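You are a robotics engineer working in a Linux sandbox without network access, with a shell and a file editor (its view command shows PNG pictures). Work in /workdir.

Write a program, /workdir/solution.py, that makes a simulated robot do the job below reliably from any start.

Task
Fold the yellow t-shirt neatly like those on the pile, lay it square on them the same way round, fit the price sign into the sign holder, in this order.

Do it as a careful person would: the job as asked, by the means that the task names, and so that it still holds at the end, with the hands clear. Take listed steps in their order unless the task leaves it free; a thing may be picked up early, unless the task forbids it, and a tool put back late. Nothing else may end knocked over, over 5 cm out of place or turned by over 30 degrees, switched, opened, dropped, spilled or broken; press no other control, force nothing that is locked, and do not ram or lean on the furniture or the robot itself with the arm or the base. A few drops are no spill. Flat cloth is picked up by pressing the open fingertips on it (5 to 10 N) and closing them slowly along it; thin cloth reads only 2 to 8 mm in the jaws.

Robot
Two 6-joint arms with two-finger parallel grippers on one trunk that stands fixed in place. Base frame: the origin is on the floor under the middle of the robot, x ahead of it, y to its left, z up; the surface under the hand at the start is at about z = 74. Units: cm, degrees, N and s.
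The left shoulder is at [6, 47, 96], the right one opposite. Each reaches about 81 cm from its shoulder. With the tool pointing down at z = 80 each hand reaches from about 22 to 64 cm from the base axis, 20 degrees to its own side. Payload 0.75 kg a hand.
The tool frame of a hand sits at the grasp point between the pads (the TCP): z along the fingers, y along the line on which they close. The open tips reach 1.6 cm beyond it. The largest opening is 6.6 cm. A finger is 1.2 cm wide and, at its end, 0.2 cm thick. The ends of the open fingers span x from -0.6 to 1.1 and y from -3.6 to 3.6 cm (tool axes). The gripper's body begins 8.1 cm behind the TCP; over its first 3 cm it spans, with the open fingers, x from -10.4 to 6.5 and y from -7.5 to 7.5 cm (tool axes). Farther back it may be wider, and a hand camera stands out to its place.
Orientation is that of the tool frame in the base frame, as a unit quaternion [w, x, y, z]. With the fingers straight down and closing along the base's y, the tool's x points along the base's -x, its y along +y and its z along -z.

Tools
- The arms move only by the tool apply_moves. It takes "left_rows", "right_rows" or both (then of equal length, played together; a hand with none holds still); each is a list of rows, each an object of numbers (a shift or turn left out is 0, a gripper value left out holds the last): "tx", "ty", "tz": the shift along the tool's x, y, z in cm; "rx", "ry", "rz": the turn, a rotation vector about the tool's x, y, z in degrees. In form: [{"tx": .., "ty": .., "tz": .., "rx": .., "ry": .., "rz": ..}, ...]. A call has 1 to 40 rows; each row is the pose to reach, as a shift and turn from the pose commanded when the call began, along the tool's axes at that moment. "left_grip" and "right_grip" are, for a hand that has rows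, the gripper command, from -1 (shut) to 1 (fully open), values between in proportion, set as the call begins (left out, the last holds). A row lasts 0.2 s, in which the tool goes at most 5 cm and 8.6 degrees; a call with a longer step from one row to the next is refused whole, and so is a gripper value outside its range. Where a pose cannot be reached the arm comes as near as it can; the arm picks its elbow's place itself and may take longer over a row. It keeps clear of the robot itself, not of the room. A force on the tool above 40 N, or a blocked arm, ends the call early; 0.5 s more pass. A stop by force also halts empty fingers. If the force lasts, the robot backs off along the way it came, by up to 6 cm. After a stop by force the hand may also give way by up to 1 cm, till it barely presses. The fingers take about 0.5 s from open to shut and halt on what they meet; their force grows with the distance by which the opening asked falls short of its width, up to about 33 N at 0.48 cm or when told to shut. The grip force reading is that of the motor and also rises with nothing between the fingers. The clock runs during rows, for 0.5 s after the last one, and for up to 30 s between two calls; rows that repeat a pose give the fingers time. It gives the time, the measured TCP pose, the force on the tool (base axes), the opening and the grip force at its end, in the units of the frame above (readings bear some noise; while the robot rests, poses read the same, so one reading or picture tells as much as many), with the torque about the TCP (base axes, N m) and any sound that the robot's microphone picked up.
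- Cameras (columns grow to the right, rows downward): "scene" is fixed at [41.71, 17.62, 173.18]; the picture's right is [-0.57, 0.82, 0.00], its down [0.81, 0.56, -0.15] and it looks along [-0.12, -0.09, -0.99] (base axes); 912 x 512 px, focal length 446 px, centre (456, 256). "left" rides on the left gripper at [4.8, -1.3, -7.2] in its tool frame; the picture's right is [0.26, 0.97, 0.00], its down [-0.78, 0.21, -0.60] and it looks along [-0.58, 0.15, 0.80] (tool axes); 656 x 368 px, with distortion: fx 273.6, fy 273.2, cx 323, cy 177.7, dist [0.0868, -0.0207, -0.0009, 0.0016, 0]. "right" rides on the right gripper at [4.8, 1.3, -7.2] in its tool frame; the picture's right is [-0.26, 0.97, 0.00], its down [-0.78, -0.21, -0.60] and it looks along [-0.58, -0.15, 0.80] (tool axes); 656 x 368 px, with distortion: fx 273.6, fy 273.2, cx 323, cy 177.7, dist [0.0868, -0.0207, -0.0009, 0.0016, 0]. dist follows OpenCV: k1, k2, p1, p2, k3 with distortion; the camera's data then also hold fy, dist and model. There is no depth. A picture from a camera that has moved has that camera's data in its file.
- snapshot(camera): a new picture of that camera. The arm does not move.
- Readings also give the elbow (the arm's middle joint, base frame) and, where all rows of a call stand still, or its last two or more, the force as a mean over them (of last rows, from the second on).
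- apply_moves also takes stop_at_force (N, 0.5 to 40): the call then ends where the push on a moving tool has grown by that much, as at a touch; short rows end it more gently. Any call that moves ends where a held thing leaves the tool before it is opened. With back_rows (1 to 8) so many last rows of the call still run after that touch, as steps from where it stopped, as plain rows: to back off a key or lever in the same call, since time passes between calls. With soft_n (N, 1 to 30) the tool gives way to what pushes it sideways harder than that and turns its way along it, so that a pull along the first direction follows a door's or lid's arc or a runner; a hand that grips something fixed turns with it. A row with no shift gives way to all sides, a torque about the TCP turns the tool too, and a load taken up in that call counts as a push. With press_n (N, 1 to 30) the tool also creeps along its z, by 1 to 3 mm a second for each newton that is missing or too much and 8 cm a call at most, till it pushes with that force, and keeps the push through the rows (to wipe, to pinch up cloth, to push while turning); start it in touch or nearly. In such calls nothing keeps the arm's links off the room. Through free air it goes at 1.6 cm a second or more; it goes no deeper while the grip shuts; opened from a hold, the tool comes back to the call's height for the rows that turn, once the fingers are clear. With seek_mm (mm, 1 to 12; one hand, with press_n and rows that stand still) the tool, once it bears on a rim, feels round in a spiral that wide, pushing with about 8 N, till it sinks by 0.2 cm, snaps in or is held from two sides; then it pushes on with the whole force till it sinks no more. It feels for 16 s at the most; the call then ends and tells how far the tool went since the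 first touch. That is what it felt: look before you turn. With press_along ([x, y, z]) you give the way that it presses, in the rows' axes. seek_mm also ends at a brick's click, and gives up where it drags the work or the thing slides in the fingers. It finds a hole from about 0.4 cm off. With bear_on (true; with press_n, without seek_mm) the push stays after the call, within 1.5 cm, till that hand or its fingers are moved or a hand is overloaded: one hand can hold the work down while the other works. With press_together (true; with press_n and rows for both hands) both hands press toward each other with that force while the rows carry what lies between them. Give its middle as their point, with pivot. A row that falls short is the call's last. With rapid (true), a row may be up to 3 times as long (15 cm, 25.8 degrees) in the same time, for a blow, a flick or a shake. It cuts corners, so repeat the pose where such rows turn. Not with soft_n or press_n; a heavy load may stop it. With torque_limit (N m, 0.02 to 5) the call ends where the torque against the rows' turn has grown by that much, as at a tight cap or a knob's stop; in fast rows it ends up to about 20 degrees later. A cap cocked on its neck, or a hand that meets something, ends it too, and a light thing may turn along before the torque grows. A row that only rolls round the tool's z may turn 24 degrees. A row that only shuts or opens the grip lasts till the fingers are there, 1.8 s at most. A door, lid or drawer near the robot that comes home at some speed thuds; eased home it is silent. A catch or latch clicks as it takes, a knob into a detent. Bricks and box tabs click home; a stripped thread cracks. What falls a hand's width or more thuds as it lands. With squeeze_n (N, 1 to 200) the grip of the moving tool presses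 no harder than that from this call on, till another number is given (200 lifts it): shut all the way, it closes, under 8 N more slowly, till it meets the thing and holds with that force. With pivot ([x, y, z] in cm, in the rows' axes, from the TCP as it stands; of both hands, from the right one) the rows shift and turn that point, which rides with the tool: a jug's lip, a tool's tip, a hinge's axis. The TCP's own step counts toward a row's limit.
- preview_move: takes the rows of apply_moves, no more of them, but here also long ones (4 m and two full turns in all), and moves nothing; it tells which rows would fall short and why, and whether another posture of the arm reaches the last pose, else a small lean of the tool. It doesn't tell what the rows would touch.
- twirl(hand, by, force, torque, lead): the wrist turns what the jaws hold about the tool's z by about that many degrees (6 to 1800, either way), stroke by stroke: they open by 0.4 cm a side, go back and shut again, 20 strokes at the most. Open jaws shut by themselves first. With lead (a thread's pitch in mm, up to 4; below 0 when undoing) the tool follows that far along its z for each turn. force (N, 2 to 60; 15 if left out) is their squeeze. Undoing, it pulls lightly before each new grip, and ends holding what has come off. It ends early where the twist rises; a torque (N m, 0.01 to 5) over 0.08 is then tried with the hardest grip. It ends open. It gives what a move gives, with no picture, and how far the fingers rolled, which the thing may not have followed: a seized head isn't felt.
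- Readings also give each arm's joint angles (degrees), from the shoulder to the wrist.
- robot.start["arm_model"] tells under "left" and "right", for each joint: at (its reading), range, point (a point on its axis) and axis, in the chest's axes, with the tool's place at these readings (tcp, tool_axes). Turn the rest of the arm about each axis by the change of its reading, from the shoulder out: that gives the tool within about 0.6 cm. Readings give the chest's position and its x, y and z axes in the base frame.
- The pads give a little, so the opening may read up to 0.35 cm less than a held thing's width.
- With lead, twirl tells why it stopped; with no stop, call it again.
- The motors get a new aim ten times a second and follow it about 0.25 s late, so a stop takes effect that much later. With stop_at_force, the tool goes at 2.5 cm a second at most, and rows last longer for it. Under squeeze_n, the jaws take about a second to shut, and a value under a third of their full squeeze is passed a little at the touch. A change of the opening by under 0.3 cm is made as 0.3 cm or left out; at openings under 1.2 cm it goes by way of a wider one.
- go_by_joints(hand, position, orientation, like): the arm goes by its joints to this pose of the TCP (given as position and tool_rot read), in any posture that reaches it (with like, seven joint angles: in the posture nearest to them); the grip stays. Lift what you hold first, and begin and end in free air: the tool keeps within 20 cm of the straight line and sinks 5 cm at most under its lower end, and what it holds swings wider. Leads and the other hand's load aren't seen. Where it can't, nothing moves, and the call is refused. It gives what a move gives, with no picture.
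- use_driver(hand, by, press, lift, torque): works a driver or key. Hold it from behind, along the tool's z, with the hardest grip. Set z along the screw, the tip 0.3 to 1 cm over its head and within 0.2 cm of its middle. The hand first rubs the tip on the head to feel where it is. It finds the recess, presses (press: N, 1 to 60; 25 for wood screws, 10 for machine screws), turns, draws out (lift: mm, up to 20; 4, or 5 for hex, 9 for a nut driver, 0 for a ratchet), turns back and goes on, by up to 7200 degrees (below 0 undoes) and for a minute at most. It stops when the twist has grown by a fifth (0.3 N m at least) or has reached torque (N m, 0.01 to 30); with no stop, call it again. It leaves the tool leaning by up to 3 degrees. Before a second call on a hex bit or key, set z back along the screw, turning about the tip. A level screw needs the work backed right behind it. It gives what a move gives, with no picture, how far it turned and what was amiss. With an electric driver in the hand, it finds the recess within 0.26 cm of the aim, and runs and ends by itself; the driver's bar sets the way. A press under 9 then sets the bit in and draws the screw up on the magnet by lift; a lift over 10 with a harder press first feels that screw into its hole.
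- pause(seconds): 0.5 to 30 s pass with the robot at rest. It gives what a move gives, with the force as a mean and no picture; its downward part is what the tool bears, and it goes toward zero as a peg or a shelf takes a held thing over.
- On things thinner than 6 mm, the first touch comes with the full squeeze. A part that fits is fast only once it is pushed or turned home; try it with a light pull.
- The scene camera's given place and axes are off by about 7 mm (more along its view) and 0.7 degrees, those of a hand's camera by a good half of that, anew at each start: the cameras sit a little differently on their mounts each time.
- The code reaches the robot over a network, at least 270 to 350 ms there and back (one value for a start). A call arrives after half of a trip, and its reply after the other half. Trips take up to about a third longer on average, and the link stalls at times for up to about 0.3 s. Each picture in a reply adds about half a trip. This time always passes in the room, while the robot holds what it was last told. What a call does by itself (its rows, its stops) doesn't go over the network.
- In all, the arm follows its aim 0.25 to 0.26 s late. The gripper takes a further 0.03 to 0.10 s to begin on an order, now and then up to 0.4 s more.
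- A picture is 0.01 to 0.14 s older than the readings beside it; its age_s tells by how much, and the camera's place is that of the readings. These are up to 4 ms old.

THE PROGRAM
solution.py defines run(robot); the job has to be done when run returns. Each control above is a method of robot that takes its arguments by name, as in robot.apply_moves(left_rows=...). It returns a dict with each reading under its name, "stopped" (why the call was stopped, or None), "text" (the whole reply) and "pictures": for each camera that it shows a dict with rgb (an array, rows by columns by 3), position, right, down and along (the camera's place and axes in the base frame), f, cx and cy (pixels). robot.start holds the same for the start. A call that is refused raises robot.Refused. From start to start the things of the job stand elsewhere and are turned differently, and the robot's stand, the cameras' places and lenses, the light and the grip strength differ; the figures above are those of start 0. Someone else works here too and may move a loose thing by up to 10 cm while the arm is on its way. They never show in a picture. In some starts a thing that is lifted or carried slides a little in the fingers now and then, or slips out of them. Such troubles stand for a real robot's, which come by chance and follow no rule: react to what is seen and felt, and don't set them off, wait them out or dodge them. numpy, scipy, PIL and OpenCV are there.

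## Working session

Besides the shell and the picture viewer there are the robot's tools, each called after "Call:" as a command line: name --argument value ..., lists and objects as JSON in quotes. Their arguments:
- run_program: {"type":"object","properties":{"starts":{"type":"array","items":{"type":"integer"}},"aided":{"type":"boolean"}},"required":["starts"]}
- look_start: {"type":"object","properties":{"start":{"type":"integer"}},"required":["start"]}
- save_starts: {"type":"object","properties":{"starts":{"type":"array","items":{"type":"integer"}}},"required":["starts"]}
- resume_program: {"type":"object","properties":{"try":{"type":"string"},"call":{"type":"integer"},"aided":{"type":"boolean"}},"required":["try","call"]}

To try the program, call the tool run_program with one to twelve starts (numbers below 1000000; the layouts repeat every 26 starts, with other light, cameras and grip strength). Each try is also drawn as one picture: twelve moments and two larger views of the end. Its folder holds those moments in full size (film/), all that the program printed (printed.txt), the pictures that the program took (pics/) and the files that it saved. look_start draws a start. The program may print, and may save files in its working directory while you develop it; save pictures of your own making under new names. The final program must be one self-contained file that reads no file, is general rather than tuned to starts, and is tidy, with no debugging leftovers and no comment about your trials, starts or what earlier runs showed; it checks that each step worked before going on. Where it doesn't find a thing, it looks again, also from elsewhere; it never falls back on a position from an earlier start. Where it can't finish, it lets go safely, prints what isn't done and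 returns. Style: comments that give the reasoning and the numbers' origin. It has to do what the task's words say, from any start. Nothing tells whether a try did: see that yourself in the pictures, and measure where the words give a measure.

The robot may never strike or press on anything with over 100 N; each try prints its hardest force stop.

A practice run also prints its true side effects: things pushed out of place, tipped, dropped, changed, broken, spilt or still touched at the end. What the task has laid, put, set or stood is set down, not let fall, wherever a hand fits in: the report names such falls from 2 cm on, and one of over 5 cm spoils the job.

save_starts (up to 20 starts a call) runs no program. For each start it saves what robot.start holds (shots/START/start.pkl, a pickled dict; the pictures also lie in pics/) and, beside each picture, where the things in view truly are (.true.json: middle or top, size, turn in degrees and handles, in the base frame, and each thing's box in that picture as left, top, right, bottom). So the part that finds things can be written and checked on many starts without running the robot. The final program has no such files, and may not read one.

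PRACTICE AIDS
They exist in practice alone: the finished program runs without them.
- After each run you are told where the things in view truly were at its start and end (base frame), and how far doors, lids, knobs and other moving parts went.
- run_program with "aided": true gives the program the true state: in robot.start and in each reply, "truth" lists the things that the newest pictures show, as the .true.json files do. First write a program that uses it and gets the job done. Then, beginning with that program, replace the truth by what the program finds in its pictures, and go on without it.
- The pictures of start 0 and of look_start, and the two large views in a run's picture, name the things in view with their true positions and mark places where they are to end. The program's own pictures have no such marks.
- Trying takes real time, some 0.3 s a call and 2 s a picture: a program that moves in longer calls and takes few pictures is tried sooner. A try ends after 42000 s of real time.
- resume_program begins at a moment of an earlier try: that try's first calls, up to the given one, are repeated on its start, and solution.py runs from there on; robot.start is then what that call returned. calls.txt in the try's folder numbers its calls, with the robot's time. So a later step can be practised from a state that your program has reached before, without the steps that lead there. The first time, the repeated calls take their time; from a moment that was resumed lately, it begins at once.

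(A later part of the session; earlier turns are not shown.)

```bash
cd /workdir; ls; ls src dev | head -100; cat runs/027_start24/log.txt | head -80; ls runs/027_start24 runs/027_start24/*
```

```text
dev
mk.sh
pics
runs
shots
solution.py
src
start0
view
dev:
chain.py
clr.py
colors.py
cover.py
e1.py
e10.py
e11.py
e12.py
e13.py
e14.py
e15.py
e16.py
e17.py
e18.py
e2.py
e3.py
e4.py
e5.py
e6.py
e7.py
e8.py
e9.py
fitclear.py
geo.py
heaps.py
lay.py
lib0.py
lib1.py
lib2.py
mock.py
mont.py
plan.py
plantest.py
pt2.py
pt3.py
reach.py
rows.py
shift.py
shift2.py
shift3.py
show.py
tops.py
v1.py
v10.py
v11.py
v12.py
v13.py
v14.py
v15.py
v16.py
v17.py
v18.py
v2.py
v3.py
v4.py
v5.py
v6.py
v7.py
v8.py
v9.py

src:
dev.py
p1.py
p2.py
p3.py
p4.py
p5.py
[2 park t=133.8 w=1246] l [ 31.8  61.9 109.6] e[-0.2 -0.1 -0.4] F[-2 -2 -3] o2.45 g0.1 q[95  0 96  0] 
[3 park t=136.4 w=1248] r [ 31.9 -61.8 109.6] e[-0.   0.2 -0.4] F[-2  2 -2] o2.52 g0.0 q[95  0 96  0] 
  snap 4 scene ('own', [[62.2, 0.8, 78.3], [61.0, -0.6, 79.1], [54.6, 5.3, 80.9], [54.9, 5.0, 78.9]], [65.2, 6.9, 80.0], 82.5)
  snap 5 scene ('own', [[62.2, 0.8, 78.3], [61.0, -0.6, 79.1], [54.6, 5.3, 80.9], [54.9, 5.0, 78.9]], [65.2, 6.9, 80.0], 82.5)
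STATE start None (53.1 6.3 h-1.4) {'name': 'yellow t-shirt', 'centre': [53.7, 5.2, 79.7], 'corners': [[44.4, -3.4, 79.3], [63.3, -2.3, 81.1], [64.1, 12.9, 79.7], [44.0, 13.0, 79.7]], 'top_z': 82.5, 'own_corners': [[62.2, 0.8, 78.3], [61.0, -0.6, 79.1], [54.6, 5.3, 80.9], [54.9, 5.0, 78.9]], 'lies_open': 0.25, 'neck': [65.2, 6.9, 80.0]}
   REL [ 9.19 -5.28  8.03 -6.71  1.48 -0.97  1.79 -1.26 12.04  0.9   0.59 -1.09]
[6 drag t=142.4 w=1253] l [53.   6.8 92.2] e[-0.2  0.4 -0.8] F[-7  5 -1] o2.45 g0.1 q[36  0 79  0] 
[7 drag t=144.0 w=1257] l [52.5  7.  84.1] e[-0.1  0.2 -0.4] F[1 0 2] o2.96 g0.1 q[74  0 35  0] 
[8 drag t=145.6 w=1266] l [52.6  6.8 82.2] e[-0.   0.2 -0.2] F[0 0 3] o2.96 g0.1 q[74  0 33  0] 
[9 drag t=147.6 w=1291] l [52.8  6.7 81.2] e[ 0.1  0.  -1.2] F[0 1 7] o2.94 g0.0 q[74  0 31  0] 
[10 drag t=150.2 w=1351] l [56.1  0.2 81. ] e[ 0.3  0.6 -0.3] F[-7 11 10] o2.98 g0.5 q[40 -2 48  4] 
[11 drag t=151.6 w=1377] l [55.2  0.4 84.1] e[-0.9  0.1 -4.9] F[ 0 -1 -2] o2.96 g0.0 q[37 -2 56  4] 
[12 park t=152.9 w=1382] l [55.6 -0.  91. ] e[-0.5 -0.2 -5. ] F[ 0  1 -3] o2.96 g0.1 q[37 -2 57  4] 
[13 park t=155.3 w=1384] l [ 32.5  62.3 109.2] e[ 0.6  0.3 -0.8] F[3 2 2] o2.96 g0.0 q[94  0 96  0] 
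  snap 14 scene ('own', [[64.3, -3.4, 77.4], [63.6, -4.6, 75.9], [57.3, -0.6, 80.4], [57.3, -0.3, 78.8]], [68.1, 1.8, 79.3], 82.5)
STATE drag None (53.2 6.3 h-0.6) {'name': 'yellow t-shirt', 'centre': [56.4, -0.1, 78.9], 'corners': [[46.9, -7.5, 75.5], [65.0, -8.1, 76.7], [66.6, 7.6, 79.7], [46.9, 7.2, 80.8]], 'top_z': 82.5, 'own_corners': [[64.3, -3.4, 77.4], [63.6, -4.6, 75.9], [57.3, -0.6, 80.4], [57.3, -0.3, 78.8]], 'lies_open': 0.23, 'neck': [68.1, 1.8, 79.3]}
   REL [ 11.22  -9.55  10.53 -10.76   4.19  -6.82   4.19  -6.52  14.97  -4.31
   3.29  -6.33]
[15 push t=161.1 w=1389] r [51.1 -6.  92.1] e[ 0.  -0.3 -0.9] F[-6 -5 -1] o2.52 g0.1 q[35  0 82  0] 
[16 push t=163.3 w=1402] r [50.6 -6.5 76.9] e[-0.2 -0.1 -0.3] F[0 1 1] o0.0 g24.8 q[ 70  25  39 -52] 
[17 push t=166.2 w=1447] r [50.8  2.  76.3] e[-0.1 -0.6 -1. ] F[-6 -7  2] o0.0 g25.0 q[ 41  16  51 -37] 
[18 push t=167.2 w=1458] r [50.3  0.7 75.6] e[-0.6  0.1 -1.6] F[4 5 3] o0.0 g25.1 q[ 49  18  47 -40] 
[19 push t=168.6 w=1472] r [50.1  0.2 83.4] e[-0.8 -0.4 -3.9] F[ 0  0 -2] o0.0 g25.4 q[ 46  16  58 -36] 
[20 park t=169.8 w=1473] r [50.6  0.6 92.2] e[-0.3  0.  -3.8] F[ 0  0 -1] o0.0 g24.7 q[ 37  15  68 -33] 
[21 park t=172.3 w=1474] r [ 32.4 -62.2 109.2] e[ 0.5 -0.1 -0.8] F[ 3 -2  1] o0.0 g24.6 q[94  0 96  0] 
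  snap 22 scene ('own', [[63.6, 0.5, 77.1], [63.0, -0.8, 75.6], [57.6, 4.7, 80.4], [57.9, 5.4, 78.8]], [68.7, 4.2, 79.2], 82.4)
STATE push None None {'name': 'yellow t-shirt', 'centre': [56.9, 5.5, 78.6], 'corners': [[63.4, -4.6, 76.3], [68.7, 10.2, 79.9], [49.4, 14.8, 81.2], [46.2, 0.8, 74.7]], 'top_z': 82.4, 'own_corners': [[63.6, 0.5, 77.1], [63.0, -0.8, 75.6], [57.6, 4.7, 80.4], [57.9, 5.4, 78.8]], 'lies_open': 0.23, 'neck': [68.7, 4.2, 79.2]}
Traceback (most recent call last):
  File "solution.py", line 1109, in run
    try: main(Spy(robot))
         ~~~~^^^^^^^^^^^^
  File "solution.py", line 1132, in main
    push('right',P(-2,-12,75.6),P.left*9); P=report('push')
                                             ~~~~~~^^^^^^^^
  File "solution.py", line 1120, in report
    log('   REL',P.to_own(np.array(t['own_corners']+[t['neck'],t['centre']]))[:,:2].ravel()); return P
                 ^^^^^^^^
AttributeError: 'NoneType' object has no attribute 'to_own'

runs/027_start24/calls.txt
runs/027_start24/film.png
runs/027_start24/log.txt
runs/027_start24/printed.txt
runs/027_start24/snaps.pkl
runs/027_start24/solution.py

runs/027_start24:
calls.txt
film
film.png
log.txt
pics
printed.txt
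snaps.pkl
solution.py

runs/027_start24/film:
00_0s.png
01_12s.png
02_35s.png
03_51s.png
04_72s.png
05_87s.png
06_109s.png
07_124s.png
08_137s.png
09_146s.png
10_166s.png
11_173s.png

runs/027_start24/pics:
071_scene.json
071_scene.png
075_scene.json
075_scene.png
076_scene.json
076_scene.png
087_scene.json
087_scene.png
096_scene.json
096_scene.png
```

```bash
cd /workdir; cat mk.sh; cat src/p1.py src/p2.py
```

```text
#!/bin/sh
cd /workdir; cat src/p1.py src/p2.py src/p3.py $(ls src/p4.py 2>/dev/null) src/p5.py src/dev.py dev/$1.py > solution.py
"""Fold the yellow t-shirt, lay it on the pile, then fit the price sign into its holder.

Units are cm, degrees and N, in the base frame. A "heading" is an angle about the vertical,
0 being straight ahead.
"""
import copy

import cv2
import numpy as np
from scipy import ndimage
from scipy.optimize import least_squares, minimize
from scipy.spatial.transform import Rotation as Rot

TABLE = 74.0
HANDS = ("left", "right")
SHOULDER = {"left": np.array([6.0, 47.0, 96.0]), "right": np.array([6.0, -47.0, 96.0])}
UP = np.array([0.0, 0.0, 1.0])
TIP = 1.6                       # the fingertips' reach beyond the TCP

# Sizes of the things, as measured on them.
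PILE_LONG, PILE_WIDE, PILE_TOP = 22.9, 18.9, 78.2
BODY_WIDE = 31.0                # the shirt from side seam to side seam
SIGN_WIDE, SIGN_THICK, SIGN_HIGH = 5.0, 1.2, 5.0
HOLDER_LONG, HOLDER_WIDE, HOLDER_TOP = 8.1, 4.3, 76.0
SLOT_LONG, SLOT_WIDE, SLOT_FLOOR = 5.3, 1.5, 74.6
MAY_STAY = (3.6, 22.0)          # a pile moved and turned by less is safely within 5 cm and 30 degrees


class Trouble(Exception):
    """A step did not work; the message says what was seen or felt."""


# ---------------------------------------------------------------- geometry

def vec(*values):
    return np.array(values, float)


def at(point, z):
    """The point moved to height z."""
    return vec(point[0], point[1], z)


def unit(v):
    return v / np.linalg.norm(v)


def way(heading):
    return vec(np.cos(np.radians(heading)), np.sin(np.radians(heading)), 0)


def heading_of(v):
    return np.degrees(np.arctan2(v[1], v[0]))


def wrap(angle):
    return (angle + 180) % 360 - 180


def nearest_turn(angle, target, period=180):
    """The angle, plus whole periods, that is nearest to the target."""
    return angle + period * round((target - angle) / period)


def ramp(x, zero, one):
    return np.clip((x - zero) / (one - zero), 0, 1)


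class Place:
    """A point on the table with a heading: the frame in which a flat thing is described."""

    def __init__(self, origin, heading):
        self.origin, self.heading = at(origin, 0), float(heading)
        self.ahead, self.left = way(heading), way(heading + 90)

    def __call__(self, ahead, left=0.0, z=0.0):
        return self.origin + self.ahead * ahead + self.left * left + UP * z

    def to_base(self, points):
        return self.origin + points @ np.array([self.ahead, self.left, UP])

    def to_own(self, points):
        return (points - self.origin) @ np.array([self.ahead, self.left, UP]).T

    def gap(self, other):
        """How far another place is from this one, and by how much it is turned."""
        return np.linalg.norm(other.origin - self.origin), abs(wrap(other.heading - self.heading))

    def near(self, other, cm, degrees):
        return bool(np.all(np.array(self.gap(other)) <= (cm, degrees)))

    def outside(self, points, long, wide):
        """How far points lie outside a rectangle about the origin; negative within it."""
        own = np.abs(self.to_own(points))
        return np.maximum(own[..., 0] - long / 2, own[..., 1] - wide / 2)


# ---------------------------------------------------------------- arms

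UPPER_ARM, FOREARM, HAND = 30.59, 30.0, 20.0      # from the robot's arm model


def aim(heading, tilt=0.0):
    """The tool pointing down, then tipped toward the heading; its jaws close level, across it."""
    z = way(heading) * np.sin(np.radians(tilt)) - UP * np.cos(np.radians(tilt))
    y = way(heading + 90)
    return Rot.from_matrix(np.stack([np.cross(y, z), y, z], 1))


def bearing(hand, point):
    return heading_of(point - SHOULDER[hand])


def distance(hand, points):
    return np.linalg.norm((points - SHOULDER[hand])[..., :2], axis=-1)


def reach(z, tilt=None):
    """How far from its shoulder a hand gets at height z, with that tilt or else with the best.

    The shoulder's stop leaves the elbow 30.23 out and at z = 100.65 at the lowest.
    """
    if tilt is None:
        return 30.23 + np.sqrt(np.maximum((FOREARM + HAND) ** 2 - (z - 100.65) ** 2, 0))
    t = np.radians(tilt)
    return 30.23 + HAND * np.sin(t) + np.sqrt(np.maximum(FOREARM ** 2 - (z + HAND * np.cos(t) - 100.65) ** 2, 0))


def forearm(hand, point, turn):
    """For a pose of the tool: the reach to spare (cm) and the direction of the forearm."""
    wrist = point - HAND * turn.apply(UP) - SHOULDER[hand]
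    out, span = np.hypot(*wrist[:2]), np.linalg.norm(wrist)
    rise = np.arctan2(wrist[2], out)
    straight = UPPER_ARM + FOREARM
    spare = straight - span if rise > np.radians(8.75) else FOREARM - np.hypot(out - 30.23, wrist[2] - 4.65)
    span = min(span, straight - 0.01)
    rise += np.arccos((UPPER_ARM ** 2 + span ** 2 - FOREARM ** 2) / (2 * UPPER_ARM * span))
    return spare, unit(wrist - UPPER_ARM * (unit(at(wrist, 0)) * np.cos(rise) + UP * np.sin(rise)))


def posture(hand, point, turn):
    """The reach to spare (cm) and the bend of the wrist (degrees, below 0 if bent upward)."""
    spare, direction = forearm(hand, point, turn)
    along = turn.apply(UP)
    bend = np.degrees(np.arccos(np.clip(direction @ along, -1, 1)))
    return spare, np.copysign(bend, np.cross(direction, along) @ way(bearing(hand, point) + 90))


def swung(pose, pivot, axis, angle):
    turn = Rot.from_rotvec(axis * angle, degrees=True)
    return pivot + turn.apply(pose[0] - pivot), turn * pose[1]


def rolled(hand, pose, angle):
    """The pose after a turn of the forearm about its length."""
    return swung(pose, pose[0] - HAND * pose[1].apply(UP), forearm(hand, *pose)[1], angle)


def true_pose(hand, read, errors):
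    """Where a tool is that is read at a pose, given the errors (waist, forearm, x, y) of its arm."""
    point, turn = swung(rolled(hand, read, errors[1]), SHOULDER[hand], UP, errors[0])
    return point + at(errors[2:], 0), turn


def read_pose(hand, true, errors):
    return rolled(hand, swung((true[0] - at(errors[2:], 0), true[1]), SHOULDER[hand], UP, -errors[0]), -errors[1])


def leaned(hand, point, turn, spare=1.2, least=0.0):
    """The pose, with the tool tipped away from the shoulder just enough to reach the point."""
    axis, options = way(bearing(hand, point) - 90), []
    for lean in np.arange(least, 125, 1.5):
        option = Rot.from_rotvec(axis * lean, degrees=True) * turn
        room, bend = posture(hand, point, option)
        if bend < 114:                            # the wrist's stop is at 126
            if room >= spare:
                return point, option
            options.append((room, lean, option))
    return point, max(options)[2]


def radial(hand, point, least=0.0, twist=0.0):
    """The easiest pose at a point: the tool in the arm's own plane, twisted about its length."""
    return leaned(hand, point, aim(bearing(hand, point) + twist), least=least)


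def carrying(hand, point, least=0.0, heading=None):
    """A pose for carrying cloth, aimed higher by the sag of the arm: 2 cm when it is stretched."""
    twist = 0.0 if heading is None else np.clip(wrap(heading - bearing(hand, point)), -110, 110)
    return radial(hand, point + UP * 2 * ramp(distance(hand, point), 50, 78), least, twist)


def touching(point, heading, tilt):
    """The pose in which both fingertips rest on a surface at that point."""
    turn = aim(heading, tilt)
    return point - TIP * turn.apply(UP) + UP * 0.5 * np.sin(np.radians(tilt)), turn


def level(hand, point, closing, least=0.0):
    """Heading and tilt for fingertips resting at a point, the jaws closing about along a heading.

    Beyond 50 degrees of tilt the hand's camera would touch the surface.
    """
    options = []
    for off in (0, 10, -10, 20, -20, 30, -30, 45, -45, 60, -60, 75, -75, 90):
        heading = nearest_turn(closing + off - 90, bearing(hand, point))
        for tilt in np.arange(least, 48, 2.5):
            spare, bend = posture(hand, *touching(point, heading, tilt))
            if spare >= 1 and abs(bend) > 12:
                return heading, tilt
            options.append((spare, heading, tilt))
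    return max(options)[1:]


def between(hand, a, b, share):
    """A pose on the way from a to b. Lean and twist are blended as seen from the arm's plane,
    for a nearly straight wrist that has to lean sideways makes the forearm roll over."""
    def parts(point, turn):
        own = Rot.from_euler("z", -bearing(hand, point), degrees=True) * turn * aim(0).inv()
        x, y, z = own.apply(UP)
        lean = vec(-y, x, 0) * np.arccos(np.clip(z, -1, 1)) / max(np.hypot(x, y), 1e-9)
        return lean + UP * (Rot.from_rotvec(lean).inv() * own).as_rotvec()[2]

    point = a[0] + (b[0] - a[0]) * share
    mixed = parts(*a) * (1 - share) + parts(*b) * share
    return point, (Rot.from_euler("z", bearing(hand, point), degrees=True) * Rot.from_rotvec(at(mixed, 0))
                   * Rot.from_rotvec(UP * mixed[2]) * aim(0))


class Arms:
    """Moves the hands through poses (point, rotation) given in the base frame."""

    def __init__(self, robot):
        self.robot, self.reply = robot, robot.start
        self.errors = {hand: np.zeros(4) for hand in HANDS}
        self.aimed = {hand: self.pose(hand) for hand in HANDS}

    def reading(self, hand):
        w, x, y, z = self.reply[hand + "_tool_rot"]
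        return np.array(self.reply[hand + "_position"], float), Rot.from_quat([x, y, z, w])

    def pose(self, hand):
        return true_pose(hand, self.reading(hand), self.errors[hand])

    def told(self, hand, pose):
        return read_pose(hand, pose, self.errors[hand])

    def set_errors(self, hand, errors):
        self.aimed[hand] = true_pose(hand, self.told(hand, self.aimed[hand]), errors)
        self.errors[hand] = errors

    def lag(self, hand):
        """Where the hand is, less where it is told to be: the soft joints trail and sag."""
        return self.pose(hand)[0] - self.aimed[hand][0]

    def opening(self, hand):
        return self.reply[hand + "_opening"]

    def play(self, rows, jaws=None, **options):
        """One row for each pose, jaws being openings in cm. True if all rows ran to their end."""
        for first in range(0, len(next(iter(rows.values()))), 40):
            call = {hand + "_grip": float(np.clip(width / 3.3 - 1, -1, 1)) for hand, width in (jaws or {}).items()}
            for hand, poses in rows.items():
                origin, axes = self.told(hand, self.aimed[hand])
                steps = [[*axes.inv().apply(point - origin), *(axes.inv() * turn).as_rotvec(degrees=True)]
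                         for point, turn in (self.told(hand, pose) for pose in poses[first:first + 40])]
                call[hand + "_rows"] = [dict(zip(("tx", "ty", "tz", "rx", "ry", "rz"), np.round(step, 3).tolist()))
                                        for step in steps]
            self.reply = self.robot.apply_moves(**call, **options)
            cut = bool(self.reply["stopped"]) or "out of reach" in self.reply["text"]
            for hand, poses in rows.items():
                self.aimed[hand] = poses[first:first + 40][-1]
            self.note(rows)  #DEV
            for hand in rows:
                if cut or "press_n" in options:
                    self.aimed[hand] = self.pose(hand)
            if cut:
                return False
        return True

    def cut_up(self, routes, step, keep_in_reach):
        rows = {hand: [] for hand in routes}
        last = dict(self.aimed)
        for goals in zip(*routes.values()):
            goals = dict(zip(routes, goals))
            # A row may turn by 8.6 degrees at most.
            count = max(max(np.linalg.norm(point - last[hand][0]) / step,
                            np.degrees((last[hand][1].inv() * turn).magnitude()) / 7.5)
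                        for hand, (point, turn) in goals.items())
            count = max(1, int(np.ceil(count - 1e-6)))
            for hand, goal in goals.items():
                for i in range(1, count):
                    pose = between(hand, last[hand], goal, i / count)
                    short = keep_in_reach and posture(hand, *pose)[0] < 0.8
                    rows[hand].append(leaned(hand, *pose, spare=0.8) if short else pose)
                rows[hand].append(goal)
            last.update(goals)
        return rows

    def move(self, routes, jaws=None, step=4.5, hold=0, **options):
        """Take each hand along its list of poses, in rows of that step, then hold for some rows.

        A call ends at a row that falls short, so the rest is sent again; not so after a collision.
        """
        routes = self.cut_up(routes, step, True)
        for _ in range(4):
            rows = self.cut_up(routes, step, False)
            if self.play({hand: poses + poses[-1:] * hold for hand, poses in rows.items()}, jaws, **options):
                return True
            misses = sum(np.linalg.norm([point - self.pose(hand)[0] for point, _ in poses], axis=1)
                         for hand, poses in routes.items())
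            rest = misses.argmin() + 2
            if self.reply["stopped"] or rest >= len(misses):
                break
            routes = {hand: poses[rest:] for hand, poses in routes.items()}
        return False

    def go(self, hand, *poses, jaws=None, **options):
        return self.move({hand: poses}, None if jaws is None else {hand: jaws}, **options)

    def settle(self, hand, pose, tries=3, **options):
        """Go to a pose, then aim past it by as much as the hand trails."""
        self.go(hand, pose, **options)
        for _ in range(tries):
            miss = pose[0] - self.pose(hand)[0]
            if np.linalg.norm(miss) < 0.15:
                break
            self.go(hand, (self.aimed[hand][0] + 0.8 * miss, pose[1]), hold=1)

    def touch_down(self, poses, jaws):
        """Bring the open fingertips from above to where they just touch, at these poses."""
        self.move({hand: [leaned(hand, point + UP * height, turn, 0.6) for height in (7, 2.4)]
                   for hand, (point, turn) in poses.items()}, dict.fromkeys(poses, jaws))
        self.move({hand: [(point - at(self.lag(hand), -0.3), turn)] for hand, (point, turn) in poses.items()}, step=0.8)

    def lift(self, hands, height, **options):
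        return self.move({hand: [leaned(hand, self.aimed[hand][0] + UP * height, self.aimed[hand][1])] for hand in hands}, **options)

    def set_jaws(self, jaws, **options):
        return self.play({hand: [self.aimed[hand]] for hand in jaws}, jaws, **options)

    def pressing(self, hand, force):
        """The options for a call that presses straight down."""
        return {"press_n": force, "press_along": self.aimed[hand][1].inv().apply(-UP).tolist()}

    def jump(self, hand, pose):
        """Go by the joints, elbow up and forearm unrolled; this also frees a locked, straight arm."""
        point, turn = self.told(hand, pose)
        x, y, z, w = turn.as_quat().tolist()
        waist = bearing(hand, pose[0]) * (1 if hand == "right" else -1)
        try:
            self.reply = self.robot.go_by_joints(hand=hand, position=point.tolist(), orientation=[w, x, y, z],
                                                 like=[float(waist), 0, 0, 90, 0, float(posture(hand, *pose)[1]), 0])
        except self.robot.Refused:
            self.go(hand, pose)
            return
        self.aimed[hand] = self.pose(hand) if self.reply["stopped"] else pose
        self.note([hand])  #DEV

    def park(self, hands=HANDS):
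        """Lift the hands and swing them out to the sides, out of the scene camera's view."""
        lifts = {hand: [leaned(hand, at(self.aimed[hand][0], max(self.aimed[hand][0][2], 96)), self.aimed[hand][1])]
                 for hand in hands if self.pose(hand)[0][2] < 95}
        if lifts:
            self.move(lifts)
        for hand in hands:
            pose = radial(hand, SHOULDER[hand] + way(30 if hand == "left" else -30) * 30 + UP * 14)
            if np.linalg.norm(self.pose(hand)[0] - pose[0]) > 5:
                self.jump(hand, pose)
```

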